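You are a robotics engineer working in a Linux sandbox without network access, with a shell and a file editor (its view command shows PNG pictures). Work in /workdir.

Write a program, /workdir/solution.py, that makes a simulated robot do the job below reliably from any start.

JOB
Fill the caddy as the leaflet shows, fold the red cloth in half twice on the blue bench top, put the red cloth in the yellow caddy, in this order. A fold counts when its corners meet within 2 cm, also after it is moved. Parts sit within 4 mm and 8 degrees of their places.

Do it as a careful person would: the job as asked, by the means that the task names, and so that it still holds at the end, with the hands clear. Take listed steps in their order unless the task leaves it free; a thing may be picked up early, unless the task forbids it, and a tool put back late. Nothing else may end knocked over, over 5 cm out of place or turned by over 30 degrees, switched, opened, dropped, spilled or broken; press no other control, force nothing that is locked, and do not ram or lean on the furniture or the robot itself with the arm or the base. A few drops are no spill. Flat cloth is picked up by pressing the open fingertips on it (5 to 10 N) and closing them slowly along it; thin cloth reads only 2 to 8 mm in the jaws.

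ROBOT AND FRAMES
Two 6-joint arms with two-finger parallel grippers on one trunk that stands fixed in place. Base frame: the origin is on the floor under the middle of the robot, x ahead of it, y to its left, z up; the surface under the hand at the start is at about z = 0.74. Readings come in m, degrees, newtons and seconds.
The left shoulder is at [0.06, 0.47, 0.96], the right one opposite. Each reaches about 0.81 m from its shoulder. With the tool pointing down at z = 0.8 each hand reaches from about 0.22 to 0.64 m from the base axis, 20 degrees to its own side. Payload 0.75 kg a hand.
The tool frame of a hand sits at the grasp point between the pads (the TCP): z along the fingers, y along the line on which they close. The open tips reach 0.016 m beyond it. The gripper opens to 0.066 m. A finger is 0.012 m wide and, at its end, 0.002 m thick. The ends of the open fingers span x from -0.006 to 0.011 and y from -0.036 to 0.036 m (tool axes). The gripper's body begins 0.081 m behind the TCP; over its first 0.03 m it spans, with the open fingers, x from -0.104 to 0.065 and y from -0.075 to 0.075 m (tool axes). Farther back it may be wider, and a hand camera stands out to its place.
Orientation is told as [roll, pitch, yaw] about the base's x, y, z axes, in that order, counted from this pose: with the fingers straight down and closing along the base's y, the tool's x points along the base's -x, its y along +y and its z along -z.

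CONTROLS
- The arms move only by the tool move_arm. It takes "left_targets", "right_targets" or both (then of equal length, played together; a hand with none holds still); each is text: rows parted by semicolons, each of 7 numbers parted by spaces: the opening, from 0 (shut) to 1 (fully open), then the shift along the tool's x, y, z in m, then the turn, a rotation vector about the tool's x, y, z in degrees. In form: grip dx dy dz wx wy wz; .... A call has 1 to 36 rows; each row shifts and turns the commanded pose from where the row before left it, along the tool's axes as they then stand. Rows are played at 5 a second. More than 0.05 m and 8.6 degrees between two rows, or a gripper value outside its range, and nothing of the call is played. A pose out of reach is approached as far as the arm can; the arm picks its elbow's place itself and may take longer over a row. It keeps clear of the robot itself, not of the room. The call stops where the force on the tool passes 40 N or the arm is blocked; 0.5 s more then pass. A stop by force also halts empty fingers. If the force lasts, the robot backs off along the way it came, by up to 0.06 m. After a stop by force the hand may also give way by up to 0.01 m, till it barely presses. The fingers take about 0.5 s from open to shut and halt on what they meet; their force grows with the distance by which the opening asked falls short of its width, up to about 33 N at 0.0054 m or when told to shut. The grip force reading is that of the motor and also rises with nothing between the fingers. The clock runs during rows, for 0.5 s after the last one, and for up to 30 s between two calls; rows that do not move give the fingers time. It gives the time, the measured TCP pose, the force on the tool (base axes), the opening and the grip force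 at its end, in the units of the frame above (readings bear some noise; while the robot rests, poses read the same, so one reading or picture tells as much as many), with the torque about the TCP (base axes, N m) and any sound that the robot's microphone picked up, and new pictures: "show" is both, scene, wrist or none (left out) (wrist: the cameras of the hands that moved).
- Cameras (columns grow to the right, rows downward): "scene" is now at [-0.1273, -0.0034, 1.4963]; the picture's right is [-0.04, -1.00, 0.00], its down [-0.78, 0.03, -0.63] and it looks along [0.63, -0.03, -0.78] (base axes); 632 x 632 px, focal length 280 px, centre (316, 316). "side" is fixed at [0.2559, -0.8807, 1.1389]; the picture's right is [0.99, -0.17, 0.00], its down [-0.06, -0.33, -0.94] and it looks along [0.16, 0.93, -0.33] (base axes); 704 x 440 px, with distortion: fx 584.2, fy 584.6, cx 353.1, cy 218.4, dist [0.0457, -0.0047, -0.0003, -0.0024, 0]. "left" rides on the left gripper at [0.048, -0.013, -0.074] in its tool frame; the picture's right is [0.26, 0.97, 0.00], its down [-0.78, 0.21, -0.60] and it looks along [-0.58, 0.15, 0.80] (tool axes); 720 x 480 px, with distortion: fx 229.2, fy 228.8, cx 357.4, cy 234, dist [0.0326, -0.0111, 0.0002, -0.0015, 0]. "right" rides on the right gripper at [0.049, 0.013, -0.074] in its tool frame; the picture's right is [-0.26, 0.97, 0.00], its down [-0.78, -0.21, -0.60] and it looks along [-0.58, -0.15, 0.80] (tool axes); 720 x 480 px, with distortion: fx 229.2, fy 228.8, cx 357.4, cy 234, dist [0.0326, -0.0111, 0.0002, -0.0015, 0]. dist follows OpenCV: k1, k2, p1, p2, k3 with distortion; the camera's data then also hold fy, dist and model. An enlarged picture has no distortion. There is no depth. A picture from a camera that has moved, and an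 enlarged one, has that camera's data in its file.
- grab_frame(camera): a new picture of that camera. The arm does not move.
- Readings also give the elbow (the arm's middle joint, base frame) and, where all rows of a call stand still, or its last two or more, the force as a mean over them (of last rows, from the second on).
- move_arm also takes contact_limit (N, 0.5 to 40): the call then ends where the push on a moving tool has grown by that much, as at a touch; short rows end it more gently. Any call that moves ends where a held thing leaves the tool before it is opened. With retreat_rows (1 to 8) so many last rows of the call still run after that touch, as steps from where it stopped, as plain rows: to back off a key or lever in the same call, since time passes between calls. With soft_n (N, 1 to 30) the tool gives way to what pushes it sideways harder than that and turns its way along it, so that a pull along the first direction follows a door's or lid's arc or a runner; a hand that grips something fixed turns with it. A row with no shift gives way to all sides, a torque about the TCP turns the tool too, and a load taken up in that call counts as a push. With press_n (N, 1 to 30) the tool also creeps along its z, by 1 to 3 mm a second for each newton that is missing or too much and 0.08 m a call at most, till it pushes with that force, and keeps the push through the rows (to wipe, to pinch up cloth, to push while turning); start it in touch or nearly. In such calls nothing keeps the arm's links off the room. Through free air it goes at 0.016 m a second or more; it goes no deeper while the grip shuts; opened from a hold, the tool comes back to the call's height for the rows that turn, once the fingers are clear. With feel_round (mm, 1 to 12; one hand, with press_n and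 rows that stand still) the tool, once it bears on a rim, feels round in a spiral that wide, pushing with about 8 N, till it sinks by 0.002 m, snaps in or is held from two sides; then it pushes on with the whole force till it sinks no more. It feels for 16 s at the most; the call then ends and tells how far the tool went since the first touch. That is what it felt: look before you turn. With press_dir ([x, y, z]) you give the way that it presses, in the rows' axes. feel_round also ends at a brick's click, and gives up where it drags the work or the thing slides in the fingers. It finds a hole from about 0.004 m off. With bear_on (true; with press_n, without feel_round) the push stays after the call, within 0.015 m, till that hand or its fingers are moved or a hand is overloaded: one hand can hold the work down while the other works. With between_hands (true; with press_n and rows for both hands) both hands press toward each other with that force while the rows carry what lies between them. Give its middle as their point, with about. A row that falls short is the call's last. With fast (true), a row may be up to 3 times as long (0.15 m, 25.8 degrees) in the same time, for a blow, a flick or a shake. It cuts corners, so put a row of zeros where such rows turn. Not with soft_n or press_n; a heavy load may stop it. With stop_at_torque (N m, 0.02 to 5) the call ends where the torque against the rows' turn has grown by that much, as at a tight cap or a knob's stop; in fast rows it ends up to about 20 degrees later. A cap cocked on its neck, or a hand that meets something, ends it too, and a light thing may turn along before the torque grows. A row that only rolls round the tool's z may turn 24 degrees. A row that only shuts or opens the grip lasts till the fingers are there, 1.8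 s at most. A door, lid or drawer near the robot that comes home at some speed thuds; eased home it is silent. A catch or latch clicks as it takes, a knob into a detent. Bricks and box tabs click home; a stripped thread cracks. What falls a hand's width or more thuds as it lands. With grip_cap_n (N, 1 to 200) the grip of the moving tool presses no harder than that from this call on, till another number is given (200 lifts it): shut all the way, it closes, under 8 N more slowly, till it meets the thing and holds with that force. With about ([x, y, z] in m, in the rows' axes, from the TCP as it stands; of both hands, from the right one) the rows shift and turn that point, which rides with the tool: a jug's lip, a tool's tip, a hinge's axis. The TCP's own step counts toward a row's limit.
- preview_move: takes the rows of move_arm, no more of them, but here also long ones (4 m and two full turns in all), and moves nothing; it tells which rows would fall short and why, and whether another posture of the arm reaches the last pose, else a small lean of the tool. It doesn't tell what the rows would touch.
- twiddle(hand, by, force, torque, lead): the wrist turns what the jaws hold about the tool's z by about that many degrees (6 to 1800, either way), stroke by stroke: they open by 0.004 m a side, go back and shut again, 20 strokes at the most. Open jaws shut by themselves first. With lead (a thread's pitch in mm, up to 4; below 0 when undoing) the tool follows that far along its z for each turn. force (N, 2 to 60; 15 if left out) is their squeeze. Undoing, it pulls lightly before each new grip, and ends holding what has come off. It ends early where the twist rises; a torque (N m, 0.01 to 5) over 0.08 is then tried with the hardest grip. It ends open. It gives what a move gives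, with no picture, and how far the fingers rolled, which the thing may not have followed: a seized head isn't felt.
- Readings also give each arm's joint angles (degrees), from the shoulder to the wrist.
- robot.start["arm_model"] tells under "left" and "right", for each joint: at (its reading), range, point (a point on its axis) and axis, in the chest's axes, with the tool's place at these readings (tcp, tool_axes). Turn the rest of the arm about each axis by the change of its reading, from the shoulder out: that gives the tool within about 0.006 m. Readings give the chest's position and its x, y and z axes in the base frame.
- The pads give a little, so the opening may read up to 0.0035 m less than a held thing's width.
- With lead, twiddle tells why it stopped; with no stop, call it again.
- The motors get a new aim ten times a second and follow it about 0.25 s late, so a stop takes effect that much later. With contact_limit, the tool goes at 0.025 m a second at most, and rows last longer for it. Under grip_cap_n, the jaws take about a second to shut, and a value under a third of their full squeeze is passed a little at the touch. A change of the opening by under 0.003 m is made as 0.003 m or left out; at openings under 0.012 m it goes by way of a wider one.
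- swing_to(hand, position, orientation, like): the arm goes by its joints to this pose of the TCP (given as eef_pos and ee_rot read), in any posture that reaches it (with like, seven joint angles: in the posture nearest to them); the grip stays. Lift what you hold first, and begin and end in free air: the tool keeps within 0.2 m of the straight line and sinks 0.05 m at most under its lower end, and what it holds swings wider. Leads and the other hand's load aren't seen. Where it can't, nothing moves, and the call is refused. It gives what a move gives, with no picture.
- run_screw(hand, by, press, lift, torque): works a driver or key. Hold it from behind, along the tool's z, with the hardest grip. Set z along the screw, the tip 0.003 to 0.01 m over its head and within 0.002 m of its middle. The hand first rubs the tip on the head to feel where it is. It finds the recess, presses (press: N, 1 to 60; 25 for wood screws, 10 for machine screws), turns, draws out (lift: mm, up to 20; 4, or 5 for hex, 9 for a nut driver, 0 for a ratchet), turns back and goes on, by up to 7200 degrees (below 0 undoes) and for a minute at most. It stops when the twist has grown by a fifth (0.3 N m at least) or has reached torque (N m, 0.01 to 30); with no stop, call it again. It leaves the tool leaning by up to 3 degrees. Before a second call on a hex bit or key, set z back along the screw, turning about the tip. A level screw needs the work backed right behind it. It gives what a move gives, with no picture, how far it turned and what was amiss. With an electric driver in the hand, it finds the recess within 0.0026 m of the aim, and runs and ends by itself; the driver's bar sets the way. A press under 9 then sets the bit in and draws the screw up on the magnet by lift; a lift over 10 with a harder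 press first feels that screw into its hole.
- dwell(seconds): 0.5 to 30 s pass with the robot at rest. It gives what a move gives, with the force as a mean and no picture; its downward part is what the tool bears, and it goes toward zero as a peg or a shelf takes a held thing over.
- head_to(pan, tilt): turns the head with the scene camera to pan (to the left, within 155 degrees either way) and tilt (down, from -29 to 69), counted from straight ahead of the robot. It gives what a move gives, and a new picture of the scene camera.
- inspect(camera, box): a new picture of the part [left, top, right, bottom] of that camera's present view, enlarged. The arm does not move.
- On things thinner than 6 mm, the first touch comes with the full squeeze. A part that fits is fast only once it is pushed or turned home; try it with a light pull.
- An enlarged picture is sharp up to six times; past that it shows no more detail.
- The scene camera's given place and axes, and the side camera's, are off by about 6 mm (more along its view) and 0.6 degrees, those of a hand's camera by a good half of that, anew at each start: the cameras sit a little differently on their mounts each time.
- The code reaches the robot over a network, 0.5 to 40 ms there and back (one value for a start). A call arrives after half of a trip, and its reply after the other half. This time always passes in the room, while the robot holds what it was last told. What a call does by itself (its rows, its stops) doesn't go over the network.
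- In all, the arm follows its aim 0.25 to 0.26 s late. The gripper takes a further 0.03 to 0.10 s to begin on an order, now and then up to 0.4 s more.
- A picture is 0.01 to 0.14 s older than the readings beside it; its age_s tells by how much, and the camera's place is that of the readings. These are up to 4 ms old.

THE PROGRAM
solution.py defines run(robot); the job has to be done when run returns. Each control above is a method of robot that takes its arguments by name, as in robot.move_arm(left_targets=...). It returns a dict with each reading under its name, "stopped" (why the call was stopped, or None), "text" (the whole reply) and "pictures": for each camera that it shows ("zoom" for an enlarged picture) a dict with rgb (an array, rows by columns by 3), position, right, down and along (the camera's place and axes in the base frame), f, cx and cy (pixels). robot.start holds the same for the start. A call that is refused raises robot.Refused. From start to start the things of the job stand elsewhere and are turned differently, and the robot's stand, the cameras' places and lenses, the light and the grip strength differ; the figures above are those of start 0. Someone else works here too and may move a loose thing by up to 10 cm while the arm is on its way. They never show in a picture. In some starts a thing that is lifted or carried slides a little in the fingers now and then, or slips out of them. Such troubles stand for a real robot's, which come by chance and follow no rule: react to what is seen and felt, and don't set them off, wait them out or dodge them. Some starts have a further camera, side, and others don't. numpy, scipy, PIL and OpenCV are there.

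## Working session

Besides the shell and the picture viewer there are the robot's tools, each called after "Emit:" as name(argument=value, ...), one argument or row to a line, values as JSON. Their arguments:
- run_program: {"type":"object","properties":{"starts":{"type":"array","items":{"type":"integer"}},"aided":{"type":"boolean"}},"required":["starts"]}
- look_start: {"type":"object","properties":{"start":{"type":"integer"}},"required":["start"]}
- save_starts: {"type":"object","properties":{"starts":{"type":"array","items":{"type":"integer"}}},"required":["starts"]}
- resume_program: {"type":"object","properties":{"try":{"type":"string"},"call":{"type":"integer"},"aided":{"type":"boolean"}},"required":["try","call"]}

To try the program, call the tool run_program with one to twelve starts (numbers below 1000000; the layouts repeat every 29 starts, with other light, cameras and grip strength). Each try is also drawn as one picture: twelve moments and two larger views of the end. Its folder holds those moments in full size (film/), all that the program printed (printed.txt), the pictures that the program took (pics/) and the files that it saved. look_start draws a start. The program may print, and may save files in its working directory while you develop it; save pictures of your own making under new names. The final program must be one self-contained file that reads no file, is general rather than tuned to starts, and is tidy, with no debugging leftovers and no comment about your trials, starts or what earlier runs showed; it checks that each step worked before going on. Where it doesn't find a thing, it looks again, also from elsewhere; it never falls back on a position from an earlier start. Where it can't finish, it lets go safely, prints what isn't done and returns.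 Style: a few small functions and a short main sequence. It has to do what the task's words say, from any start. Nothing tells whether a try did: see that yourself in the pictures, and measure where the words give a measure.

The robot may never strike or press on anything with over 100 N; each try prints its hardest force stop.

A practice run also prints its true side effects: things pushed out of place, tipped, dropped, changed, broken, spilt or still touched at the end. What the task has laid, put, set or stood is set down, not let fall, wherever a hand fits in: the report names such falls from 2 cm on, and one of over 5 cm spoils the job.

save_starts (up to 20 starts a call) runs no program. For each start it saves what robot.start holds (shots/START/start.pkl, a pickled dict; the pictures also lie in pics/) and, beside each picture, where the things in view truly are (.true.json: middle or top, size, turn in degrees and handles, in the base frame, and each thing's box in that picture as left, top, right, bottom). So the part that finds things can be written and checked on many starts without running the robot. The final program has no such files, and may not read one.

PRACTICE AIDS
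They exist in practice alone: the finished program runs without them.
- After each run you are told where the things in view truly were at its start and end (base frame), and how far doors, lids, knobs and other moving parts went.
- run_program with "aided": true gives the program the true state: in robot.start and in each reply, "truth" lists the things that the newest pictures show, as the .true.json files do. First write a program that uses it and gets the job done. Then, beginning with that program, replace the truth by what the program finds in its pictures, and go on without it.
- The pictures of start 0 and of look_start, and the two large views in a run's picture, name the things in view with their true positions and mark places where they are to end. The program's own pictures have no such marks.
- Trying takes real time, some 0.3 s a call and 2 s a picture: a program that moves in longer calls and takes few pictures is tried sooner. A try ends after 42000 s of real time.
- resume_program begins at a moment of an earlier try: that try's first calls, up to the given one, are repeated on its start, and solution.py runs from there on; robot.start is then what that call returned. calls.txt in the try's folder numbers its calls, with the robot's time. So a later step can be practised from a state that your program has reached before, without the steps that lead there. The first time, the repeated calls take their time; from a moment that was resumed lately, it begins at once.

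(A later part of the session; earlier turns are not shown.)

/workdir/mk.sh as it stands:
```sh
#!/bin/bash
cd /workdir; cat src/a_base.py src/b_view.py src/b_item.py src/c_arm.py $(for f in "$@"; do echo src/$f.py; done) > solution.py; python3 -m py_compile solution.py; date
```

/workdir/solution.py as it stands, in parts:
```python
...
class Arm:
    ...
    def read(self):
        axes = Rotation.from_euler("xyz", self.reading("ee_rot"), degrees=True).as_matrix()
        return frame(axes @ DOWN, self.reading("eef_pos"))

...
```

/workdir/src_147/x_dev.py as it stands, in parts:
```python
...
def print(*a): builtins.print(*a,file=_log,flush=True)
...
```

```bash
cd /workdir && ./mkf.sh && python3 -c "import ast;ast.parse(open('solution.py').read())" && cat mkf.sh q.sh && cat sm.py | head -50
```

```text
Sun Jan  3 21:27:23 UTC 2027
#!/bin/bash
/workdir/mk.sh d_fill e_haul f_fold x_dev x_dev2 g_main x_resume
for d in runs/$1_*; do echo ${d##*start} $(grep -E "^Q|^drawn|^L down|^astray|^ridges|rror|Trouble" $d/log.txt | sed -E 's/L down.*pairs/ P/; s/bend.*//; s/ +/ /g; s/astray //; s/ridges /R/; s/^(drawn.*)/\1 ##/; s/t[0-9]+ -?[0-9]+ //g; s/=-?[0-9]+ //g' | tr '\n' ' '); done
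# sm.py run: one summary per try
import sys,glob,re
for d in sorted(glob.glob(f'runs/{sys.argv[1]}_*'),key=lambda d:int(d.split('start')[1])):
    L=open(d+'/log.txt').read().split('\n'); k=int(d.split('start')[1]); o=[]; last=None; hauls=0
    for l in L:
        if l.startswith('C '): last=l
        S=lambda: re.search(r' S (\d+)',last)[1]
        if l.startswith('stood'): o.append('~'+l.split()[1][:2]+l.split()[-1][:-1])
        elif l.startswith('felt-in'): o.append('%'+l.split()[1][:2]+('+' if float(l.split()[2])<12 else '-'))
        elif l.startswith('SAVE fill'): o.append('FILL@%d'%float(l.split()[2]))
        elif l.startswith('Q '): o.append('Q'+'/'.join(re.findall(r'=(-?\d+)',l)))
        elif l.startswith('SAVE fold1'): o.append('f1:'+'/'.join(re.search(r'pairs (\d+) (\d+)',last).groups()))
        elif l.startswith('F fold2'): o.append('d'+re.search(r' d (\[.*?\])',l)[1].replace(' ',''))
        elif l.startswith('SAVE fold '): o.append('f2:'+S())
        elif l.startswith('haul '): o.append('h')
        elif l.startswith('brink') and 'f2' in ''.join(o): o.append('turn:'+S())
        elif l.startswith(('C hang','C laid','C in')): o.append(l.split()[1]+':'+S())
        elif l.startswith('C bay'): o.append('bay:'+S()+re.search(r"'inF', (\[.*?\])",l.split("'inF', ")[0]+"'inF', "+'[0]')[1][:0])
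        elif l.startswith('STOP') and 'sank' not in l: o.append('{'+l[5:45]+'}')
        elif 'trying again' in l: o.append('<'+l.split(';')[0][4:50]+'>')
        elif l.startswith(('Stopped','The job')): o.append(l.split('. Not')[0][:70])
    print(k,'L%d'%(k%29),re.sub(r'( h\b)+',lambda m:' %dh'%(len(m[0])//2),' '.join(o)))
```

Emit:
run_program(
  starts=[318,319,320,321,322,324,325,326,327,328,329,330],
  aided=true,
)

```text
start 318: the program ran to its end; ended at 814 s after 725 calls; force stops 0; side effects: none; picture: runs/150_start318/film.png
truly, at the start (base frame, m): red capped bottle middle [0.336, -0.406, 0.782], turned -97.0 degrees; green capped bottle middle [0.446, -0.541, 0.782], turned -136.0 degrees; blue capped bottle middle [0.352, -0.307, 0.782], turned -153.0 degrees; purple capped bottle middle [0.453, -0.121, 0.782], turned -34.0 degrees; small spirit bottle middle [0.337, -0.247, 0.785], turned 89.0 degrees; thermometer case middle [0.589, -0.17, 0.807], turned -99.0 degrees; black labelling marker middle [0.596, -0.122, 0.807], turned -99.0 degrees; red cloth middle [0.419, 0.154, 0.741], its own corners [[0.247, 0.337, 0.741], [0.284, -0.044, 0.742], [0.582, -0.024, 0.741], [0.545, 0.356, 0.741]], 100% lying open; blue bench top top [0.56, 0.005, 0.74], turned -90.0 degrees; yellow caddy top [0.593, -0.339, 0.745], turned -178.0 degrees; yellow caddy middle [0.565, -0.34, 0.757], turned -178.0 degrees; pen stand middle [0.593, -0.146, 0.755], turned -99.0 degrees
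truly, at the end (base frame, m): red capped bottle middle [0.462, -0.244, 0.787], turned -75.0 degrees; green capped bottle middle [0.464, -0.291, 0.787], turned -112.0 degrees; blue capped bottle middle [0.465, -0.339, 0.787], turned -163.0 degrees; purple capped bottle middle [0.467, -0.385, 0.787], turned -63.0 degrees; small spirit bottle middle [0.469, -0.422, 0.789], turned 64.0 degrees; thermometer case middle [0.487, -0.451, 0.807], turned -128.0 degrees; black labelling marker middle [0.452, -0.453, 0.807], turned -131.0 degrees; red cloth middle [0.582, -0.329, 0.753], its own corners [[0.661, -0.408, 0.751], [0.66, -0.402, 0.746], [0.659, -0.412, 0.746], [0.661, -0.403, 0.749]], 27% lying open; blue bench top top [0.56, 0.005, 0.74], turned -90.0 degrees; yellow caddy top [0.594, -0.338, 0.745], turned -178.0 degrees

start 319: the program ran to its end; ended at 949 s after 790 calls; force stops 0; side effects: none; picture: runs/150_start319/film.png
truly, at the start (base frame, m): red capped bottle middle [0.466, -0.406, 0.782], turned 95.0 degrees; green capped bottle middle [0.276, -0.023, 0.782], turned 20.0 degrees; blue capped bottle middle [0.278, -0.134, 0.782], turned -75.0 degrees; purple capped bottle middle [0.255, -0.233, 0.782], turned -173.0 degrees; small spirit bottle middle [0.432, -0.023, 0.785], turned -126.0 degrees; thermometer case middle [0.602, 0.0, 0.807], turned -98.0 degrees; black labelling marker middle [0.609, 0.048, 0.807], turned -98.0 degrees; red cloth middle [0.384, 0.258, 0.741], its own corners [[0.206, 0.435, 0.741], [0.256, 0.056, 0.742], [0.553, 0.086, 0.741], [0.503, 0.465, 0.741]], 100% lying open; blue bench top top [0.56, 0.105, 0.74], turned -90.0 degrees; yellow caddy top [0.455, -0.172, 0.745], turned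 -90.0 degrees; yellow caddy middle [0.455, -0.2, 0.757], turned -90.0 degrees; pen stand middle [0.606, 0.024, 0.755], turned -98.0 degrees
truly, at the end (base frame, m): red capped bottle middle [0.366, -0.308, 0.787], turned 119.0 degrees; green capped bottle middle [0.413, -0.305, 0.787], turned -8.0 degrees; blue capped bottle middle [0.46, -0.302, 0.787], turned -109.0 degrees; purple capped bottle middle [0.507, -0.3, 0.787], turned 165.0 degrees; small spirit bottle middle [0.544, -0.298, 0.789], turned -95.0 degrees; thermometer case middle [0.573, -0.279, 0.807], turned -108.0 degrees; black labelling marker middle [0.575, -0.314, 0.808], turned -111.0 degrees; red cloth middle [0.445, -0.197, 0.76], its own corners [[0.529, -0.118, 0.751], [0.506, -0.1, 0.746], [0.525, -0.102, 0.747], [0.433, -0.18, 0.783]], 24% lying open; blue bench top top [0.56, 0.105, 0.74], turned -90.0 degrees; yellow caddy top [0.458, -0.174, 0.745], turned -87.0 degrees; blue cool pack middle [0.31, -0.905, 0.748], turned -6.0 degrees

start 320: the program ran to its end; ended at 850 s after 705 calls; force stops 0; side effects: none; picture: runs/150_start320/film.png
truly, at the start (base frame, m): red capped bottle middle [0.308, -0.314, 0.782], turned -110.0 degrees; green capped bottle middle [0.263, -0.097, 0.782], turned -115.0 degrees; blue capped bottle middle [0.271, -0.213, 0.782], turned -103.0 degrees; purple capped bottle middle [0.295, -0.425, 0.782], turned 11.0 degrees; small spirit bottle middle [0.258, -0.034, 0.785], turned 154.0 degrees; thermometer case middle [0.597, 0.004, 0.807], turned -104.0 degrees; black labelling marker middle [0.609, 0.05, 0.807], turned -104.0 degrees; red cloth middle [0.398, 0.266, 0.741], its own corners [[0.214, 0.437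, 0.741], [0.277, 0.059, 0.742], [0.573, 0.1, 0.741], [0.51, 0.477, 0.741]], 100% lying open; blue bench top top [0.56, 0.105, 0.74], turned -90.0 degrees; yellow caddy top [0.537, -0.219, 0.745], turned -163.0 degrees; yellow caddy middle [0.51, -0.227, 0.757], turned -163.0 degrees; pen stand middle [0.603, 0.027, 0.755], turned -104.0 degrees
truly, at the end (base frame, m): red capped bottle middle [0.402, -0.142, 0.787], turned -116.0 degrees; green capped bottle middle [0.412, -0.188, 0.787], turned -130.0 degrees; blue capped bottle middle [0.421, -0.234, 0.787], turned -120.0 degrees; purple capped bottle middle [0.43, -0.281, 0.787], turned 15.0 degrees; small spirit bottle middle [0.438, -0.318, 0.789], turned 113.0 degrees; thermometer case middle [0.462, -0.343, 0.807], turned -89.0 degrees; black labelling marker middle [0.427, -0.351, 0.808], turned -156.0 degrees; red cloth middle [0.547, -0.218, 0.752], its own corners [[0.642, -0.272, 0.752], [0.644, -0.259, 0.746], [0.643, -0.271, 0.747], [0.642, -0.271, 0.75]], 28% lying open; blue bench top top [0.56, 0.105, 0.74], turned -90.0 degrees; yellow caddy top [0.547, -0.212, 0.745], turned -168.0 degrees

start 321: the program ran to its end; ended at 557 s after 510 calls; force stops 0; side effects: none; picture: runs/150_start321/film.png
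truly, at the start (base frame, m): red capped bottle middle [0.282, -0.304, 0.782], turned -56.0 degrees; green capped bottle middle [0.397, -0.052, 0.782], turned 5.0 degrees; blue capped bottle middle [0.316, -0.368, 0.782], turned 23.0 degrees; purple capped bottle middle [0.464, -0.014, 0.782], turned 4.0 degrees; small spirit bottle middle [0.246, -0.028, 0.785], turned -48.0 degrees; thermometer case middle [0.563, -0.085, 0.807], turned -83.0 degrees; black labelling marker middle [0.558, -0.037, 0.807], turned -83.0 degrees; red cloth middle [0.399, 0.239, 0.741], its own corners [[0.241, 0.434, 0.741], [0.25, 0.052, 0.742], [0.549, 0.05, 0.741], [0.539, 0.432, 0.741]], 100% lying open; blue bench top top [0.56, 0.105, 0.74], turned -90.0 degrees; yellow caddy top [0.516, -0.311, 0.745], turned 104.0 degrees; yellow caddy middle [0.509, -0.284, 0.757], turned 104.0 degrees; pen stand middle [0.561, -0.061, 0.755], turned -83.0 degrees
truly, at the end (base frame, m): red capped bottle middle [0.583, -0.164, 0.787], turned 39.0 degrees; green capped bottle middle [0.538, -0.175, 0.787], turned 35.0 degrees; blue capped bottle middle [0.491, -0.186, 0.787], turned 86.0 degrees; purple capped bottle middle [0.446, -0.197, 0.787], turned 0.0 degrees; small spirit bottle middle [0.41, -0.207, 0.789], turned -78.0 degrees; thermometer case middle [0.683, 0.003, 0.748], turned -59.0 degrees; black labelling marker middle [0.377, -0.195, 0.808], turned -83.0 degrees; red cloth middle [0.399, 0.239, 0.741], its own corners [[0.241, 0.434, 0.741], [0.25, 0.052, 0.742], [0.549, 0.05, 0.741], [0.539, 0.432, 0.741]], 100% lying open; blue bench top top [0.56, 0.105, 0.74], turned -90.0 degrees; yellow caddy top [0.516, -0.312, 0.745], turned 104.0 degrees; blue cool pack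 middle [0.31, -0.905, 0.748], turned -6.0 degrees

start 322: the program ran to its end; ended at 771 s after 676 calls; force stops 0; side effects: none; picture: runs/150_start322/film.png
truly, at the start (base frame, m): red capped bottle middle [0.372, -0.017, 0.782], turned 168.0 degrees; green capped bottle middle [0.303, -0.345, 0.782], turned -119.0 degrees; blue capped bottle middle [0.289, -0.28, 0.782], turned -164.0 degrees; purple capped bottle middle [0.263, -0.203, 0.782], turned 40.0 degrees; small spirit bottle middle [0.327, -0.192, 0.785], turned 102.0 degrees; thermometer case middle [0.637, 0.043, 0.807], turned -56.0 degrees; black labelling marker middle [0.61, 0.083, 0.807], turned -56.0 degrees; red cloth middle [0.385, 0.236, 0.741], its own corners [[0.221, 0.427, 0.741], [0.241, 0.045, 0.742], [0.539, 0.051, 0.741], [0.52, 0.432, 0.741]], 100% lying open; blue bench top top [0.56, 0.105, 0.74], turned -90.0 degrees; yellow caddy top [0.55, -0.272, 0.745], turned 125.0 degrees; pen stand middle [0.624, 0.063, 0.755], turned -56.0 degrees; yellow caddy middle [0.534, -0.249, 0.757], turned 125.0 degrees
truly, at the end (base frame, m): red capped bottle middle [0.581, -0.108, 0.787], turned 108.0 degrees; green capped bottle middle [0.541, -0.132, 0.787], turned -155.0 degrees; blue capped bottle middle [0.5, -0.155, 0.787], turned 151.0 degrees; purple capped bottle middle [0.459, -0.179, 0.787], turned 24.0 degrees; small spirit bottle middle [0.427, -0.199, 0.789], turned 88.0 degrees; thermometer case middle [0.41, -0.229, 0.807], turned -92.0 degrees; black labelling marker middle [0.392, -0.199, 0.807], turned -93.0 degrees; red cloth middle [0.558, -0.278, 0.753], its own corners [[0.531, -0.384, 0.751], [0.545, -0.377, 0.746], [0.537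, -0.384, 0.748], [0.537, -0.382, 0.749]], 26% lying open; blue bench top top [0.56, 0.105, 0.74], turned -90.0 degrees; yellow caddy top [0.561, -0.269, 0.745], turned 121.0 degrees; blue cool pack middle [0.31, -0.905, 0.748], turned -6.0 degrees

start 324: the program ran to its end; ended at 641 s after 575 calls; force stops 0; side effects: none; picture: runs/150_start324/film.png
truly, at the start (base frame, m): red capped bottle middle [0.425, -0.064, 0.782], turned -15.0 degrees; green capped bottle middle [0.255, -0.274, 0.782], turned 129.0 degrees; blue capped bottle middle [0.324, -0.402, 0.782], turned 24.0 degrees; purple capped bottle middle [0.341, -0.031, 0.782], turned 10.0 degrees; small spirit bottle middle [0.258, -0.141, 0.785], turned -146.0 degrees; thermometer case middle [0.545, -0.059, 0.807], turned -55.0 degrees; black labelling marker middle [0.518, -0.02, 0.807], turned -55.0 degrees; red cloth middle [0.401, 0.272, 0.741], its own corners [[0.262, 0.482, 0.741], [0.234, 0.1, 0.742], [0.531, 0.069, 0.741], [0.559, 0.45, 0.741]], 100% lying open; blue bench top top [0.56, 0.105, 0.74], turned -90.0 degrees; yellow caddy top [0.507, -0.285, 0.745], turned 81.0 degrees; yellow caddy middle [0.511, -0.257, 0.757], turned 81.0 degrees; pen stand middle [0.531, -0.039, 0.755], turned -55.0 degrees
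truly, at the end (base frame, m): red capped bottle middle [0.64, -0.173, 0.787], turned -20.0 degrees; green capped bottle middle [0.595, -0.16, 0.787], turned 131.0 degrees; blue capped bottle middle [0.55, -0.149, 0.787], turned 65.0 degrees; purple capped bottle middle [0.504, -0.137, 0.787], turned -17.0 degrees; small spirit bottle middle [0.468, -0.127, 0.789], turned -171.0 degrees; thermometer case middle [0.435, -0.137, 0.807], turned -66.0 degrees; black labelling marker middle [0.444, -0.103, 0.807], turned -71.0 degrees; red cloth middle [0.504, -0.273, 0.753], its own corners [[0.416, -0.334, 0.752], [0.428, -0.34, 0.746], [0.416, -0.339, 0.747], [0.417, -0.336, 0.75]], 26% lying open; blue bench top top [0.56, 0.105, 0.74], turned -90.0 degrees; yellow caddy top [0.512, -0.272, 0.745], turned 75.0 degrees; blue cool pack middle [0.31, -0.905, 0.748], turned -6.0 degrees

start 325: the program ran to its end; ended at 788 s after 701 calls; force stops 0; side effects: none; picture: runs/150_start325/film.png
truly, at the start (base frame, m): red capped bottle middle [0.347, -0.332, 0.782], turned 48.0 degrees; green capped bottle middle [0.399, -0.254, 0.782], turned -22.0 degrees; blue capped bottle middle [0.354, -0.482, 0.782], turned -89.0 degrees; purple capped bottle middle [0.318, -0.593, 0.782], turned -29.0 degrees; small spirit bottle middle [0.311, -0.209, 0.785], turned -120.0 degrees; thermometer case middle [0.661, -0.174, 0.807], turned -106.0 degrees; black labelling marker middle [0.674, -0.128, 0.807], turned -106.0 degrees; red cloth middle [0.455, 0.02, 0.741], its own corners [[0.285, 0.205, 0.741], [0.318, -0.176, 0.742], [0.616, -0.159, 0.741], [0.583, 0.221, 0.741]], 100% lying open; blue bench top top [0.61, -0.095, 0.74], turned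 -90.0 degrees; yellow caddy top [0.574, -0.519, 0.745], turned 119.0 degrees; yellow caddy middle [0.56, -0.494, 0.757], turned 119.0 degrees
truly, at the end (base frame, m): red capped bottle middle [0.609, -0.356, 0.787], turned -3.0 degrees; green capped bottle middle [0.566, -0.376, 0.787], turned -67.0 degrees; blue capped bottle middle [0.523, -0.395, 0.787], turned -88.0 degrees; purple capped bottle middle [0.48, -0.413, 0.787], turned -9.0 degrees; small spirit bottle middle [0.447, -0.431, 0.789], turned -169.0 degrees; thermometer case middle [0.426, -0.46, 0.807], turned -142.0 degrees; black labelling marker middle [0.412, -0.427, 0.807], turned -100.0 degrees; red cloth middle [0.567, -0.514, 0.753], its own corners [[0.536, -0.622, 0.751], [0.537, -0.617, 0.746], [0.525, -0.623, 0.746], [0.537, -0.615, 0.75]], 27% lying open; blue bench top top [0.61, -0.095, 0.74], turned -90.0 degrees; yellow caddy top [0.572, -0.513, 0.745], turned 115.0 degrees

start 326: the program ran to its end; ended at 675 s after 602 calls; force stops 0; side effects: none; picture: runs/150_start326/film.png
truly, at the start (base frame, m): red capped bottle middle [0.364, -0.163, 0.782], turned 6.0 degrees; green capped bottle middle [0.26, -0.416, 0.782], turned 12.0 degrees; blue capped bottle middle [0.33, -0.567, 0.782], turned -50.0 degrees; purple capped bottle middle [0.254, -0.258, 0.782], turned 51.0 degrees; small spirit bottle middle [0.254, -0.187, 0.785], turned 55.0 degrees; thermometer case middle [0.611, -0.166, 0.807], turned -106.0 degrees; black labelling marker middle [0.625, -0.12, 0.807], turned -106.0 degrees; red cloth middle [0.384, 0.06, 0.741], its own corners [[0.226, 0.256, 0.741], [0.234, -0.127, 0.742], [0.533, -0.13, 0.741], [0.525, 0.252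, 0.741]], 100% lying open; blue bench top top [0.56, -0.045, 0.74], turned -90.0 degrees; yellow caddy top [0.455, -0.322, 0.745], turned -90.0 degrees; yellow caddy middle [0.455, -0.35, 0.757], turned -90.0 degrees; pen stand middle [0.618, -0.143, 0.755], turned -106.0 degrees; leaflet middle [0.754, 0.155, 0.873], turned -92.0 degrees
truly, at the end (base frame, m): red capped bottle middle [0.352, -0.451, 0.787], turned -34.0 degrees; green capped bottle middle [0.399, -0.451, 0.787], turned 11.0 degrees; blue capped bottle middle [0.446, -0.45, 0.787], turned -39.0 degrees; purple capped bottle middle [0.491, -0.449, 0.787], turned -8.0 degrees; small spirit bottle middle [0.528, -0.449, 0.789], turned -51.0 degrees; thermometer case middle [0.559, -0.431, 0.807], turned -146.0 degrees; black labelling marker middle [0.558, -0.467, 0.807], turned -105.0 degrees; red cloth middle [0.446, -0.322, 0.75], its own corners [[0.526, -0.25, 0.763], [0.523, -0.241, 0.746], [0.538, -0.247, 0.747], [0.519, -0.247, 0.75]], 28% lying open; blue bench top top [0.56, -0.045, 0.74], turned -90.0 degrees; yellow caddy top [0.449, -0.321, 0.745], turned -90.0 degrees; yellow caddy middle [0.449, -0.349, 0.757], turned -90.0 degrees

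start 327: the program ran to its end; ended at 790 s after 691 calls; force stops 0; side effects: none; picture: runs/150_start327/film.png
truly, at the start (base frame, m): red capped bottle middle [0.301, -0.214, 0.782], turned -134.0 degrees; green capped bottle middle [0.348, 0.022, 0.782], turned -23.0 degrees; blue capped bottle middle [0.331, -0.366, 0.782], turned 43.0 degrees; purple capped bottle middle [0.292, -0.295, 0.782], turned -166.0 degrees; small spirit bottle middle [0.321, -0.09, 0.785], turned 96.0 degrees; thermometer case middle [0.649, 0.074, 0.807], turned -92.0 degrees; black labelling marker middle [0.65, 0.122, 0.807], turned -92.0 degrees; red cloth middle [0.459, 0.298, 0.741], its own corners [[0.291, 0.485, 0.741], [0.32, 0.103, 0.742], [0.618, 0.117, 0.741], [0.589, 0.498, 0.741]], 100% lying open; blue bench top top [0.61, 0.155, 0.74], turned -90.0 degrees; yellow caddy top [0.575, -0.189, 0.745], turned -130.0 degrees; yellow caddy middle [0.557, -0.21, 0.757], turned -130.0 degrees
truly, at the end (base frame, m): red capped bottle middle [0.437, -0.229, 0.787], turned -136.0 degrees; green capped bottle middle [0.477, -0.255, 0.787], turned -44.0 degrees; blue capped bottle middle [0.517, -0.28, 0.787], turned 60.0 degrees; purple capped bottle middle [0.556, -0.306, 0.787], turned -176.0 degrees; small spirit bottle middle [0.588, -0.325, 0.789], turned 71.0 degrees; thermometer case middle [0.623, -0.327, 0.807], turned -102.0 degrees; black labelling marker middle [0.604, -0.356, 0.807], turned -157.0 degrees; red cloth middle [0.594, -0.174, 0.753], its own corners [[0.703, -0.142, 0.752], [0.689, -0.138, 0.746], [0.698, -0.146, 0.747], [0.698, -0.142, 0.749]], 27% lying open; blue bench top top [0.61, 0.155, 0.74], turned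 -90.0 degrees; yellow caddy top [0.591, -0.175, 0.745], turned -123.0 degrees; blue cool pack middle [0.36, -0.855, 0.748], turned -6.0 degrees

start 328: the program ran to its end; ended at 857 s after 718 calls; force stops 0; side effects: none; picture: runs/150_start328/film.png
truly, at the start (base frame, m): red capped bottle middle [0.308, -0.341, 0.782], turned 22.0 degrees; green capped bottle middle [0.327, -0.115, 0.782], turned 60.0 degrees; blue capped bottle middle [0.295, -0.469, 0.782], turned -121.0 degrees; purple capped bottle middle [0.396, -0.117, 0.782], turned -16.0 degrees; small spirit bottle middle [0.231, -0.137, 0.785], turned 102.0 degrees; thermometer case middle [0.635, -0.163, 0.807], turned -106.0 degrees; black labelling marker middle [0.648, -0.117, 0.807], turned -106.0 degrees; red cloth middle [0.41, 0.104, 0.741], its own corners [[0.246, 0.295, 0.741], [0.266, -0.088, 0.742], [0.565, -0.081, 0.741], [0.545, 0.301, 0.741]], 100% lying open; blue bench top top [0.56, 0.005, 0.74], turned -90.0 degrees; yellow caddy top [0.524, -0.359, 0.745], turned 179.0 degrees; yellow caddy middle [0.496, -0.358, 0.757], turned 179.0 degrees; pen stand middle [0.642, -0.14, 0.755], turned -106.0 degrees; leaflet middle [0.767, 0.151, 0.873], turned -87.0 degrees
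truly, at the end (base frame, m): red capped bottle middle [0.429, -0.239, 0.787], turned 8.0 degrees; green capped bottle middle [0.421, -0.285, 0.787], turned 39.0 degrees; blue capped bottle middle [0.412, -0.332, 0.787], turned -119.0 degrees; purple capped bottle middle [0.405, -0.378, 0.787], turned -57.0 degrees; small spirit bottle middle [0.399, -0.415, 0.789], turned 42.0 degrees; thermometer case middle [0.411, -0.448, 0.807], turned -75.0 degrees; black labelling marker middle [0.376, -0.442, 0.807], turned -135.0 degrees; red cloth middle [0.54, -0.355, 0.75], its own corners [[0.591, -0.457, 0.752], [0.591, -0.45, 0.746], [0.589, -0.46, 0.747], [0.588, -0.454, 0.749]], 27% lying open; blue bench top top [0.56, 0.005, 0.74], turned -90.0 degrees; yellow caddy top [0.538, -0.358, 0.745], turned 171.0 degrees

start 329: the program ran to its end; ended at 755 s after 674 calls; force stops 0; side effects: none; picture: runs/150_start329/film.png
truly, at the start (base frame, m): red capped bottle middle [0.289, -0.432, 0.782], turned -123.0 degrees; green capped bottle middle [0.248, -0.049, 0.782], turned 91.0 degrees; blue capped bottle middle [0.25, -0.113, 0.782], turned 57.0 degrees; purple capped bottle middle [0.268, -0.302, 0.782], turned 114.0 degrees; small spirit bottle middle [0.303, -0.028, 0.785], turned 63.0 degrees; thermometer case middle [0.599, -0.004, 0.807], turned -94.0 degrees; black labelling marker middle [0.602, 0.044, 0.807], turned -94.0 degrees; red cloth middle [0.41, 0.204, 0.741], its own corners [[0.246, 0.395, 0.741], [0.266, 0.012, 0.742], [0.565, 0.019, 0.741], [0.545, 0.401, 0.741]], 100% lying open; blue bench top top [0.56, 0.105, 0.74], turned -90.0 degrees; yellow caddy top [0.455, -0.172, 0.745], turned -90.0 degrees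; yellow caddy middle [0.455, -0.2, 0.757], turned -90.0 degrees; pen stand middle [0.601, 0.02, 0.755], turned -94.0 degrees
truly, at the end (base frame, m): red capped bottle middle [0.372, -0.295, 0.787], turned -98.0 degrees; green capped bottle middle [0.419, -0.29, 0.787], turned 48.0 degrees; blue capped bottle middle [0.467, -0.286, 0.787], turned 22.0 degrees; purple capped bottle middle [0.513, -0.282, 0.787], turned 100.0 degrees; small spirit bottle middle [0.55, -0.277, 0.789], turned 67.0 degrees; thermometer case middle [0.578, -0.257, 0.807], turned -94.0 degrees; black labelling marker middle [0.582, -0.292, 0.807], turned -141.0 degrees; red cloth middle [0.46, -0.156, 0.754], its own corners [[0.525, -0.07, 0.752], [0.518, -0.069, 0.746], [0.528, -0.068, 0.747], [0.522, -0.07, 0.75]], 27% lying open; blue bench top top [0.56, 0.105, 0.74], turned -90.0 degrees; yellow caddy top [0.459, -0.158, 0.745], turned -85.0 degrees; blue cool pack middle [0.31, -0.905, 0.748], turned -6.0 degrees

start 330: the program ran to its end; ended at 744 s after 659 calls; force stops 0; side effects: none; picture: runs/150_start330/film.png
truly, at the start (base frame, m): red capped bottle middle [0.441, -0.057, 0.782], turned 107.0 degrees; green capped bottle middle [0.527, -0.088, 0.782], turned 82.0 degrees; blue capped bottle middle [0.258, -0.264, 0.782], turned -56.0 degrees; purple capped bottle middle [0.278, -0.095, 0.782], turned -170.0 degrees; small spirit bottle middle [0.366, -0.072, 0.785], turned -2.0 degrees; thermometer case middle [0.599, -0.009, 0.807], turned -98.0 degrees; black labelling marker middle [0.605, 0.039, 0.807], turned -98.0 degrees; red cloth middle [0.384, 0.208, 0.741], its own corners [[0.218, 0.397, 0.741], [0.242, 0.015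, 0.742], [0.54, 0.025, 0.741], [0.517, 0.406, 0.741]], 100% lying open; blue bench top top [0.56, 0.105, 0.74], turned -90.0 degrees; yellow caddy top [0.48, -0.325, 0.745], turned 110.0 degrees; yellow caddy middle [0.471, -0.299, 0.757], turned 110.0 degrees; pen stand middle [0.602, 0.015, 0.755], turned -98.0 degrees
truly, at the end (base frame, m): red capped bottle middle [0.544, -0.186, 0.787], turned 27.0 degrees; green capped bottle middle [0.501, -0.198, 0.787], turned 115.0 degrees; blue capped bottle middle [0.454, -0.21, 0.787], turned -129.0 degrees; purple capped bottle middle [0.409, -0.222, 0.787], turned 164.0 degrees; small spirit bottle middle [0.373, -0.233, 0.789], turned -20.0 degrees; thermometer case middle [0.348, -0.257, 0.807], turned -104.0 degrees; black labelling marker middle [0.339, -0.224, 0.808], turned -132.0 degrees; red cloth middle [0.484, -0.336, 0.751], its own corners [[0.424, -0.428, 0.752], [0.427, -0.43, 0.746], [0.416, -0.43, 0.746], [0.429, -0.427, 0.749]], 27% lying open; blue bench top top [0.56, 0.105, 0.74], turned -90.0 degrees; yellow caddy top [0.483, -0.335, 0.745], turned 105.0 degrees; blue cool pack middle [0.31, -0.905, 0.748], turned -6.0 degrees
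```

```bash
cd /workdir && python3 sm.py 150 | sed -E 's/\{[^}]*\}//g'; bash q.sh 150; grep -n -A40 "^loc thermometer" runs/150_start321/log.txt | grep -v "^[0-9]*-cand" | head -60 | cut -c1-180
```

```text
318 L28  <ped in row 6 (right hand): the held thing left> ~re90 ~re1 FILL@420  Q-8/-4 f1:11/11 d[3,1] f2:11 2h turn:12 hang:12 laid:12 in:10 bay:10 2h bay:10 The job is done.
319 L0 %bl+ ~th0 %th+ ~ma2 FILL@395  Q3/1  Q11/1  Q0/2 f1:13/13 d[-6,59] f2:126 2h turn:126 hang:125 laid:94 in:126 bay:126 3h bay:126 The job is done.
320 L1 ~th1 ~ma1 %ma- FILL@418  Q6/7 f1:14/11 d[-1,-2] f2:11 2h turn:12 hang:12 laid:12 in:11 bay:11 3h bay:14 The job is done.
321 L2 %pu+ %bl+ %re+  <ped in row 10 (right hand): the held thing lef> <rm can pick up the fallen thermometer> <rm can pick up the fallen thermometer> <rm can pick up the fallen thermometer> <rm can pick up the fallen thermometer> <rm can pick up the fallen thermometer> <rm can pick up the fallen thermometer> <rm can pick up the fallen thermometer> Stopped, because not in its hole: thermometer
322 L3 ~th0 ~ma1 FILL@377  Q1/4 f1:12/12 d[1,-2] f2:15 2h turn:14 hang:18 laid:18 in:14 bay:14 2h bay:16 The job is done.
324 L5 %re+ FILL@300  Q7/5 f1:14/13 d[-3,-4] f2:14 1h turn:14 hang:19 laid:18 in:14 bay:14 1h bay:15 The job is done.
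325 L6 ~th1 ~ma1 FILL@370   Q3/0 f1:13/12 d[4,0] f2:13 1h turn:13 hang:13 laid:14 in:13 bay:13 2h bay:15 The job is done.
326 L7 %th+ FILL@301  Q6/6 f1:15/17 d[-4,3] f2:17 2h turn:18 hang:18 laid:18 in:21 bay:21 1h bay:20 The job is done.
327 L8 ~th2 ~ma1 FILL@370  Q-8/-1 f1:13/13 d[3,-4] f2:16 2h turn:15 hang:22 laid:21 in:17 bay:17 3h bay:16 The job is done.
328 L9 %sp+ ~ma0 FILL@356  Q1/0 f1:12/12 d[0,-2] f2:13 5h turn:13 hang:13 laid:12 in:11 bay:11 3h bay:10 The job is done.
329 L10 ~th1 ~ma1 FILL@378   Q1/-1 f1:12/12 d[3,3] f2:11 2h turn:12 hang:13 laid:12 in:9 bay:9 1h bay:10 The job is done.
330 L11 ~th0 ~ma1 FILL@373  Q11/9 f1:14/11 d[-6,2] f2:14 2h turn:12 hang:12 laid:11 in:12 bay:12 1h bay:14 The job is done.
318 R[0, 0] l -2 r -1 Q | [19, 21] g20 | [20, 22] g23 drawn [18, 16] ## P 11 11
319 R[19, 19] R[4, 4] R[1, 4] l -2 r 1 Q | [18, 25] g24 | [19, 19] g24 drawn [17, 16] ## R[7, 2] l 4 l -5 l -1 r -3 Q | [21, 24] g50 | [20, 18] g22 drawn [24, 20] ## R[11, 3] R[11, 5] l 0 r -2 Q | [16, 17] g20 | [19, 18] g18 drawn [25, 16] ## P 12 12
320 R[11, 11] R[0, 2] l -1 r 0 Q | [22, 22] g23 | [17, 21] g21 drawn [21, 19] ## P 12 12
321 raise Trouble(f"not in its hole: {', '.join(part.name for part in left)}") <run_path>.Trouble: not in its hole: thermometer
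322 R[20, 20] R[3, 3] l -1 r -3 Q | [25, 22] g21 | [17, 20] g24 drawn [23, 20] ## P 13 12
324 R[18, 18] R[-1, -1] R[0, 3] l 4 l -2 r -2 Q | [19, 20] g22 | [21, 20] g22 drawn [21, 22] ## P 14 12
325 R[1, 0] l 0 r -1 Q | [20, 20] g26 | [21, 21] g24 drawn [23, 19] ## P 12 12
326 R[24, 24] R[1, 1] l 3 l -5 l 0 r -2 Q | [22, 16] g22 | [20, 20] g22 drawn [18, 18] ## P 15 19
327 R[0, -1] R[-1, 5] l -2 r -1 Q | [20, 22] g25 | [19, 18] g19 drawn [20, 21] ## P 13 13
328 R[0, 1] l 0 r 1 Q | [19, 22] g22 | [19, 22] g25 drawn [17, 15] ## P 12 12
329 R[4, 4] l -1 r -3 Q | [19, 21] g25 | [23, 16] g23 drawn [20, 21] ## P 11 12
330 R[30, 30] R[0, -1] l -3 r -1 Q | [18, 24] g20 | [20, 19] g24 drawn [15, 13] ## P 13 11
177:loc thermometer [ 0.567 -0.078  0.743] (array([ 3.5, -0.1, -1.6]), 174, 0)
178-plan right [ 0.382 -0.221  0.745] [20. 40. 40.] 
179-take thermometer right 0.72 [-5.3  1.   3.1  0.6 -0.9 -0. ]
180-shut r t 283.6 [ 0.561 -0.079  0.858] [ 0.2 -1.6 -2.2 -0.4  0.5 -0.2] F [-16.8, -11.1, 0.7] gap 0.0147 23.5
181-STOP 286.9 stopped in row 10 (right hand): the held thing left the tool; the commanded pose is now th [([0.5474, -0.1091, 0.9876], [13.6, 10.1, 6.6])]
182-TEXT 286.9 heard: thud
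183-opened r t 288.2 [ 0.541 -0.096  0.991] [ 0.1 -0.1 -0.1 -0.1 -0.1 -0. ] F [11.9, 8.6, 5.0] gap 0.0149 0.0
184-stopped in row 10 (right hand): the held thing left the tool; the commanded pose is now the measured one; trying again
185-over 239 0.3
--
219:loc thermometer [0.731 0.049 0.749] (array([-3.6,  4.4,  0.7]), 6, 89)
220-no arm can pick up the fallen thermometer; trying again
221-over 238 0.3
255:loc thermometer [0.731 0.05  0.749] (array([-3.8,  4.6,  0.7]), 6, 89)
256-no arm can pick up the fallen thermometer; trying again
257-over 238 0.3
--
306:loc thermometer [0.732 0.049 0.749] (array([-3.5,  4.2,  0.7]), 5, 89)
307-no arm can pick up the fallen thermometer; trying again
308-over 240 0.3
309-over 239 0.3
311-loc marker [ 0.561 -0.03   0.742] (array([ 2.5,  0.9, -2.1]), 174, 0)
312-plan right [ 0.374 -0.187  0.745] [30. 40. 40.] 
313-take marker right 0.7 [-5.4  0.4  1.6  0.4 -0.8 -0. ]
314-shut r t 399.9 [ 0.557 -0.029  0.86 ] [ 1.5  0.9  1.5  0.3 -0.3 -0.2] F [-12.4, -10.8, 2.0] gap 0.0147 23.9
315-held 1 0.85 0.85 [ 1.6  1.3 -0.4  0.4 -0.3  0. ] [ 1.7  1.3 -0.4  0.4 -0.3  0. ] foot [ 60.    0.1 100.1] cap [ 3.  -0.1  1.3]
316-hole 107 [-0.4  0.8 -0.8  0.3 -0.2 -0. ] [-0.5 -2.2  0.3]
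317-held 0 0.83 0.82 [ 0.  -0.   0.1  0.2 -0.3  0. ] [ 0.1 -0.  -0.   0.  -0.1  0. ] foot [ 60.    0.1 100. ] cap [ 3.5 -0.   1. ]
318-hole 124 [-0.8  1.3  0.2  0.2 -0.1 -0.1] [ 0.7  0.3 -0.8]
319-held 1 0.73 0.73 [-0.1 -0.  -0.8 -0.7  1.1  0. ] [ 2.   1.3  0.3  0.8 -1.3  0. ] foot [ 60.5   0.1 100.6] cap [ 1.7 -0.3  2.9]
320-hole 122 [-0.4  1.3  0.9  0.2 -0.   0. ] [ 0.1 -0.1 -0.6]
321-  low [-0.3  0.7 39.2] 0.002 0.0 [1.4, 1.0, 4.9]
322-  low [-1.6  0.2 37.2] 0.002 0.0 [1.0, 2.4, 5.0]
323-  low [-1.5 -0.4 35.1] 0.002 0.0 [-1.6, 0.9, 5.4]
324-  low [ 0.5  0.3 34.1] 0.002 0.7 [1.3, 1.1, 4.6]
325-  low [ 0.4 -0.2 31.3] 0.002 0.0 [0.7, 1.6, 4.9]
326-  low [-0.7  0.5 29.6] 0.002 0.4 [1.0, 1.9, 4.7]
327-  low [-0.5 -0.4 29.2] 0 0.0 [-0.8, 1.4, 5.2]
328-  low [-0.5 -0.6 29. ] 0 0.0 [0.0, 1.3, 4.2]
329-  low [-0.2 -0.9 26.8] 0.002 0.0 [-1.0, 0.1, 4.3]
330-  low [ 0.2  0.3 24.8] 0.002 0.0 [1.3, 0.3, 4.8]
331-  low [ 1.7  1.1 24.3] 0.002 1.6 [0.1, -1.5, 3.3]
332-  low [ 1.5  0.5 21.7] 0.002 1.4 [1.7, 0.1, 5.4]
333-  low [ 1.8  0.4 16.6] 0.005 1.1 [2.5, 0.5, 5.0]
334-  low [ 1.8  1.  12.9] 0.005 2.3 [2.4, 1.5, 5.3]
335-  low [1.9 1.2 7.7] 0.005 1.8 [2.6, 0.8, 4.7]
336-  low [1.3 0.8 1.8] 0.005 0.8 [2.6, 1.1, 4.6]
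337-  low [1.7 1.2 0.4] 0.0018200520854597668 1.1 [1.6, 1.1, 7.5]
338-left marker 0.4
339-opened r t 425.5 [ 0.376 -0.187  0.861] [-0.6  0.2 -0.3 -0.1  0.1  0.3] F [0.8, 0.6, 3.2] gap 0.0252 0.0
340-over 231 0.4
341-seated marker 1.0 (array([-2.2, -1.3, -0.5]), -83, 1)
342-over 234 0.4
--
376:loc thermometer [0.732 0.049 0.749] (array([-3.5,  4.3,  0.7]), 5, 89)
377-no arm can pick up the fallen thermometer; trying again
378-over 227 0.3
412:loc thermometer [0.732 0.048 0.749] (array([-3.3,  4. ,  0.7]), 5, 89)
413-no arm can pick up the fallen thermometer; trying again
414-over 232 0.4
```

```bash
cd /workdir && awk '/^SAVE fold1/,/^SAVE fold /' runs/150_start319/log.txt | cut -c1-230; ls runs/150_start319/pics | grep png | tail -62 | tr '\n' ' '
```

```text
SAVE fold1 628.1
C see 629.1 [467, 384, 1] rel [[-1, -382, 0], [-3, -395, 0], [0, -13, 2]] S 395 pairs 13 13 0.759 0.53 
  seen [[7, 12], [2, 7], [0, 8], [-1, 7]] box-own [-138, -2] [-147, -2] size [144, 381] -2
brink 0.7383
felt [-0. -1.] [0, -2, -2] [3.0, 2.7, 13.0]
felt [-1. -0.] [0, 2, 0] [10.0, 21.0, -9.6]
off l t 644.1 [0.396 0.76  0.75 ] [ 3.7 -1.3  9.7  1.2 -1.4  0.1] F [-7.3, -10.1, 0.7] gap 0.0 21.4
C see 650.0 [467, 384, 1] rel [[-1, -382, 0], [-3, -395, 0], [0, -13, 2]] S 395 pairs 13 13 0.759 0.53 
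  seen [[7, 12], [2, 7], [0, 8], [-1, 7]] box-own [-138, -2] [-147, -2] size [144, 381] -2
edge [  22.  -382.    -0.5] 0.394
F edge [[-5, -7, 1], [-5, -20, 3], [-2, -389, 1], [-4, -402, 1]] d [-2, 382] S 395 0.0657
sight left 92 138 [-0.   3.  -5.5 -0.2 -0.  -0. ] True
felt [-0. -1.] [-1, 1, -1] [7.0, -1.4, 12.2]
slid l t 663.2 [0.377 0.705 0.757] [ 1.6 -3.3 -1.5 -0.4  0.   0.4] F [-8.1, -8.6, 10.7] gap 0.0657 0.0
C see 668.7 [448, 757, -9] rel [[2, -380, 10], [0, -393, 10], [0, -11, 11]] S 393 pairs 16 13 0.759 0.54 
  seen [[6, 16], [1, 11], [-1, 11], [0, -2]] box-own [-138, 1] [-148, 1] size [145, 381] -1
edge [ 1.5 -3.8 -0. ] 0.394
F edge [[-4, -11, -9], [-3, -22, 2], [-1, -391, 1], [-3, -404, 1]] d [-1, 381] S 393 0.0657
align [0, 2, 0]
align [5, 0, 0]
under l t 684.6 [0.394 0.736 0.747] [-0.4  0.1 -0.4 -0.  -0.1 -0. ] F [8.7, 10.8, -7.1] gap 0.0657 0.0
shut l t 687.6 [0.395 0.755 0.767] [0.9 2.7 7.2 0.5 0.  0. ] F [-9.5, -12.8, 3.0] gap 0.0024 28.0
F shut [[-6, -14, 19], [-3, -23, 13], [-1, -390, 1], [-3, -403, 1]] d [-2, 378] S 389 0.0024
  tool [[-54, 4, -10], [-58, -283, 234], [-56, -293, 242], [-56, 1, 1]] 0.0024 28.0
apex 0.0018
switch [-5.6  2.9 -1.1  0.1  0.2  0.1]
offset [3, -1, 0]
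drift [0, 0, 0] [3, -1, 0] 0.394
F mid [[-8, -356, 50], [-17, -276, 5], [-1, -391, 1], [-3, -403, 1]] d [-10, 81] S 128 0.0018
drift [0, 0, 0] [3, -1, 0] 0.394
drift [0, 0, 0] [3, -1, 0] 0.394
drift [0, 0, 0] [3, -2, 0] 0.394
drift [0, 0, 0] [3, -2, 0] 0.394
laid l t 697.2 [0.396 0.38  0.768] [-0.6 -0.6  0.2  0.2  0.2 -0. ] F [-7.4, 4.8, 3.9] gap 0.0018 28.8
F laid [[-7, -404, 15], [-10, -278, 5], [-1, -391, 1], [-3, -404, 1]] d [-6, 56] S 126 0.0018
F fold2 [[-7, -398, 4], [-10, -278, 5], [-1, -391, 1], [-3, -404, 2]] d [-6, 59] S 126 0.0267
C see 704.9 [444, 370, 4] rel [[6, 7, -3], [4, -6, -2], [-2, 120, 1]] S 126 pairs 120 13 0.79 0.28 
  seen [[15, 28], [1, 11], [-1, 10], [16, 12]] box-own [-119, 219] [-152, 3] size [147, 204] -9
SAVE fold 705.7
657_zoom.png 658_zoom.png 661_right.png 671_scene.png 672_zoom.png 675_right.png 685_scene.png 686_zoom.png 689_left.png 690_zoom.png 692_zoom.png 694_zoom.png 696_zoom.png 698_scene.png 699_zoom.png 702_left.png 711_scene.png 712_zoom.png 713_scene.png 714_zoom.png 731_scene.png 732_zoom.png 735_left.png 743_scene.png 744_zoom.png 748_zoom.png 756_zoom.png 758_zoom.png 759_scene.png 760_zoom.png 762_zoom.png 764_zoom.png 768_zoom.png 769_scene.png 770_zoom.png 774_scene.png 775_zoom.png 778_right.png 787_scene.png 788_zoom.png 791_right.png 801_scene.png 802_zoom.png 805_right.png 814_scene.png 815_zoom.png 817_zoom.png 818_zoom.png 819_zoom.png 820_zoom.png 821_zoom.png 822_zoom.png 823_zoom.png 824_zoom.png 825_zoom.png 826_zoom.png 827_zoom.png 828_zoom.png 829_zoom.png 830_zoom.png 831_scene.png 832_zoom.png 
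```

```bash
cd /workdir && cat > t92.py <<'EOF'
import glob,re,collections,numpy as np
n=0
for f in sorted(glob.glob('runs/*/log.txt'),key=lambda f:int(f.split('/')[1].split('_')[0])):
    run,st=re.match(r'runs/(\d+)_start(\d+)',f).groups()
    T=open(f).read()
    if int(run)<90 or 'loc red' not in T or 'loc green' not in T: continue
    n+=1; lifts=0; o=[]
    for l in T.split('\n'):
        if l.startswith('SAVE fill'): break
        if l.startswith('loc '): part=l.split()[1]
        if l.startswith('shut'): lifts+=1; t0=float(l.split()[3]); z0=float(re.search(r'\[(.*?)\]',l)[1].split()[2])
        if l.startswith('STOP') and 'left the tool' in l:
            z=float(re.findall(r'[-\d.]+',l.split('[([')[1])[2])
            o.append('%s#%d dt%.1f dz%d'%(part[:4],lifts,float(l.split()[1])-t0,(z-z0)*1e3))
    if o: print(run,st,'L%d'%(int(st)%29),o,'FILLED' if 'SAVE fill' in T else 'no')
print(n)
EOF
python3 t92.py
```

```text
Traceback (most recent call last):
  File "/workdir/t92.py", line 13, in <module>
    z=float(re.findall(r'[-\d.]+',l.split('[([')[1])[2])
                                  ~~~~~~~~~~~~~~^^^
IndexError: list index out of range
```

```bash
cd /workdir && sed -i "s/z=float(re.findall(r'\[-\\\\d.\]+',l.split('\[(\[')\[1\])\[2\])/z=float(re.findall(r'[-\\\\d.]+',l.split('[([')[1])[2]) if '[([' in l else z0/" t92.py && python3 t92.py; cat > t93.py <<'EOF'
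import glob,re,collections,numpy as np
R=[]
for f in sorted(glob.glob('runs/*/log.txt'),key=lambda f:int(f.split('/')[1].split('_')[0])):
    run,st=re.match(r'runs/(\d+)_start(\d+)',f).groups()
    if int(run)<134: continue
    L=open(f).read().split('\n')
    for i,l in enumerate(L):
        if l.startswith('edge '): e=float(re.search(r'\[(.*?)\]',l)[1].split()[1])
        if l.startswith('F edge'): fe=eval(re.search(r'\[\[.*?\]\]',l)[0])
        if l.startswith('  tool'): tool=eval(re.search(r'\[\[.*?\]\]',l)[0]); g=float(l.split()[-2])
        if l.startswith('apex'):
            a=float(l.split()[1]); S=next((re.search(r' S (\d+)',m)[1] for m in L[i:i+14] if m.startswith('F fold2')),'-')
            R.append((a,g,e,fe[0][1],fe[1][1],sorted(t[2] for t in tool)[:2],S,run,st))
print(len(R))
for r in sorted(R)[:22]: print(r)
print(np.percentile([r[5][1] for r in R],[0,10,50,90,100]), np.percentile([r[2] for r in R],[0,10,50,90,100]),np.percentile([r[4] for r in R],[0,10,50,90,100]))
print([(r[5][1],r[6]) for r in sorted(R,key=lambda r:r[5][1])])
EOF
python3 t93.py
```

```text
094 66 L8 ['ther#7 dt121.8 dz0'] no
094 75 L17 ['ther#8 dt2.1 dz0'] no
094 71 L13 ['spir#5 dt1.6 dz0'] no
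096 114 L27 ['ther#6 dt1.6 dz0'] FILLED
096 113 L26 ['gree#3 dt2.2 dz0'] FILLED
097 122 L6 ['spir#5 dt2.3 dz0'] FILLED
097 132 L16 ['spir#5 dt2.1 dz0', 'spir#6 dt2.2 dz0'] no
097 121 L5 ['spir#5 dt2.2 dz0'] FILLED
110 28 L28 ['spir#5 dt2.4 dz0'] FILLED
110 3 L3 ['ther#7 dt2.1 dz0', 'ther#8 dt2.3 dz0'] FILLED
115 152 L7 ['red#4 dt1.9 dz46'] FILLED
117 196 L22 ['red#4 dt2.7 dz112'] no
121 223 L20 ['ther#7 dt1.9 dz57'] FILLED
134 250 L18 ['ther#7 dt2.3 dz78'] FILLED
144 282 L21 ['purp#1 dt2.1 dz56'] FILLED
145 297 L7 ['spir#5 dt1.9 dz53', 'spir#6 dt2.1 dz65'] FILLED
150 321 L2 ['ther#6 dt3.3 dz129'] no
150 318 L28 ['red#4 dt2.2 dz70'] FILLED
183
55
(0.0018, 0.0024, -3.8, -11, -22, [-10, 1], '126', '150', '319')
(0.002, 0.0023, -3.4, -1, -11, [-21, -12], '21', '144', '289')
(0.002, 0.0024, -5.2, -4, -14, [-12, -6], '14', '144', '288')
(0.0022, 0.0025, -1.8, -1, -9, [-22, -15], '13', '145', '297')
(0.0022, 0.0025, 2.0, -6, -15, [-21, -11], '11', '138', '272')
(0.0022, 0.0026, -3.4, 1, -9, [-23, -14], '13', '138', '275')
(0.0022, 0.0026, -1.1, -3, -12, [-24, -15], '15', '137', '268')
(0.0022, 0.0026, 1.7, -2, -10, [-24, -14], '11', '137', '266')
(0.0022, 0.003, -2.6, 1, -8, [-21, -10], '14', '150', '324')
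(0.0022, 0.003, -2.3, 2, -9, [-23, -12], '16', '138', '266')
(0.0023, 0.0023, -0.6, -3, -11, [-23, -16], '11', '150', '318')
(0.0023, 0.0025, -1.7, -4, -13, [-18, -9], '14', '138', '274')
(0.0023, 0.0026, -3.8, -3, -13, [-18, -7], '12', '137', '262')
(0.0023, 0.0026, -0.3, 1, -7, [-26, -18], '14', '144', '283')
(0.0023, 0.0026, 0.8, -5, -13, [-20, -10], '13', '144', '292')
(0.0023, 0.0027, -1.7, -12, -20, [-13, -3], '13', '137', '261')
(0.0023, 0.0027, -1.7, 3, -4, [-24, -19], '11', '144', '282')
(0.0023, 0.0027, -0.6, -4, -14, [-22, -13], '12', '137', '267')
(0.0023, 0.0027, 0.9, -1, -9, [-22, -13], '12', '137', '263')
(0.0023, 0.0027, 3.5, -9, -14, [-22, -14], '12', '145', '295')
(0.0023, 0.0028, -0.8, 0, -9, [-23, -15], '14', '138', '277')
(0.0023, 0.0028, 0.5, 0, -7, [-23, -15], '11', '150', '329')
[-19. -16. -11.  -6.   1.] [-5.2  -4.02 -1.3   1.62  3.5 ] [-25.  -19.6 -12.   -7.4  -4. ]
[(-19, '11'), (-18, '14'), (-17, '16'), (-16, '13'), (-16, '40'), (-16, '11'), (-16, '11'), (-15, '15'), (-15, '14'), (-15, '13'), (-15, '11'), (-14, '11'), (-14, '10'), (-14, '13'), (-14, '12'), (-14, '17'), (-13, '12'), (-13, '12'), (-13, '16'), (-13, '17'), (-13, '13'), (-12, '16'), (-12, '21'), (-12, '11'), (-12, '13'), (-11, '11'), (-11, '12'), (-11, '16'), (-11, '11'), (-10, '11'), (-10, '13'), (-10, '12'), (-10, '14'), (-9, '14'), (-9, '14'), (-9, '15'), (-9, '15'), (-9, '15'), (-9, '16'), (-9, '13'), (-9, '13'), (-9, '12'), (-8, '15'), (-8, '18'), (-8, '15'), (-8, '14'), (-7, '12'), (-7, '13'), (-6, '14'), (-6, '14'), (-6, '14'), (-3, '13'), (-3, '13'), (-1, '22'), (1, '126')]
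```

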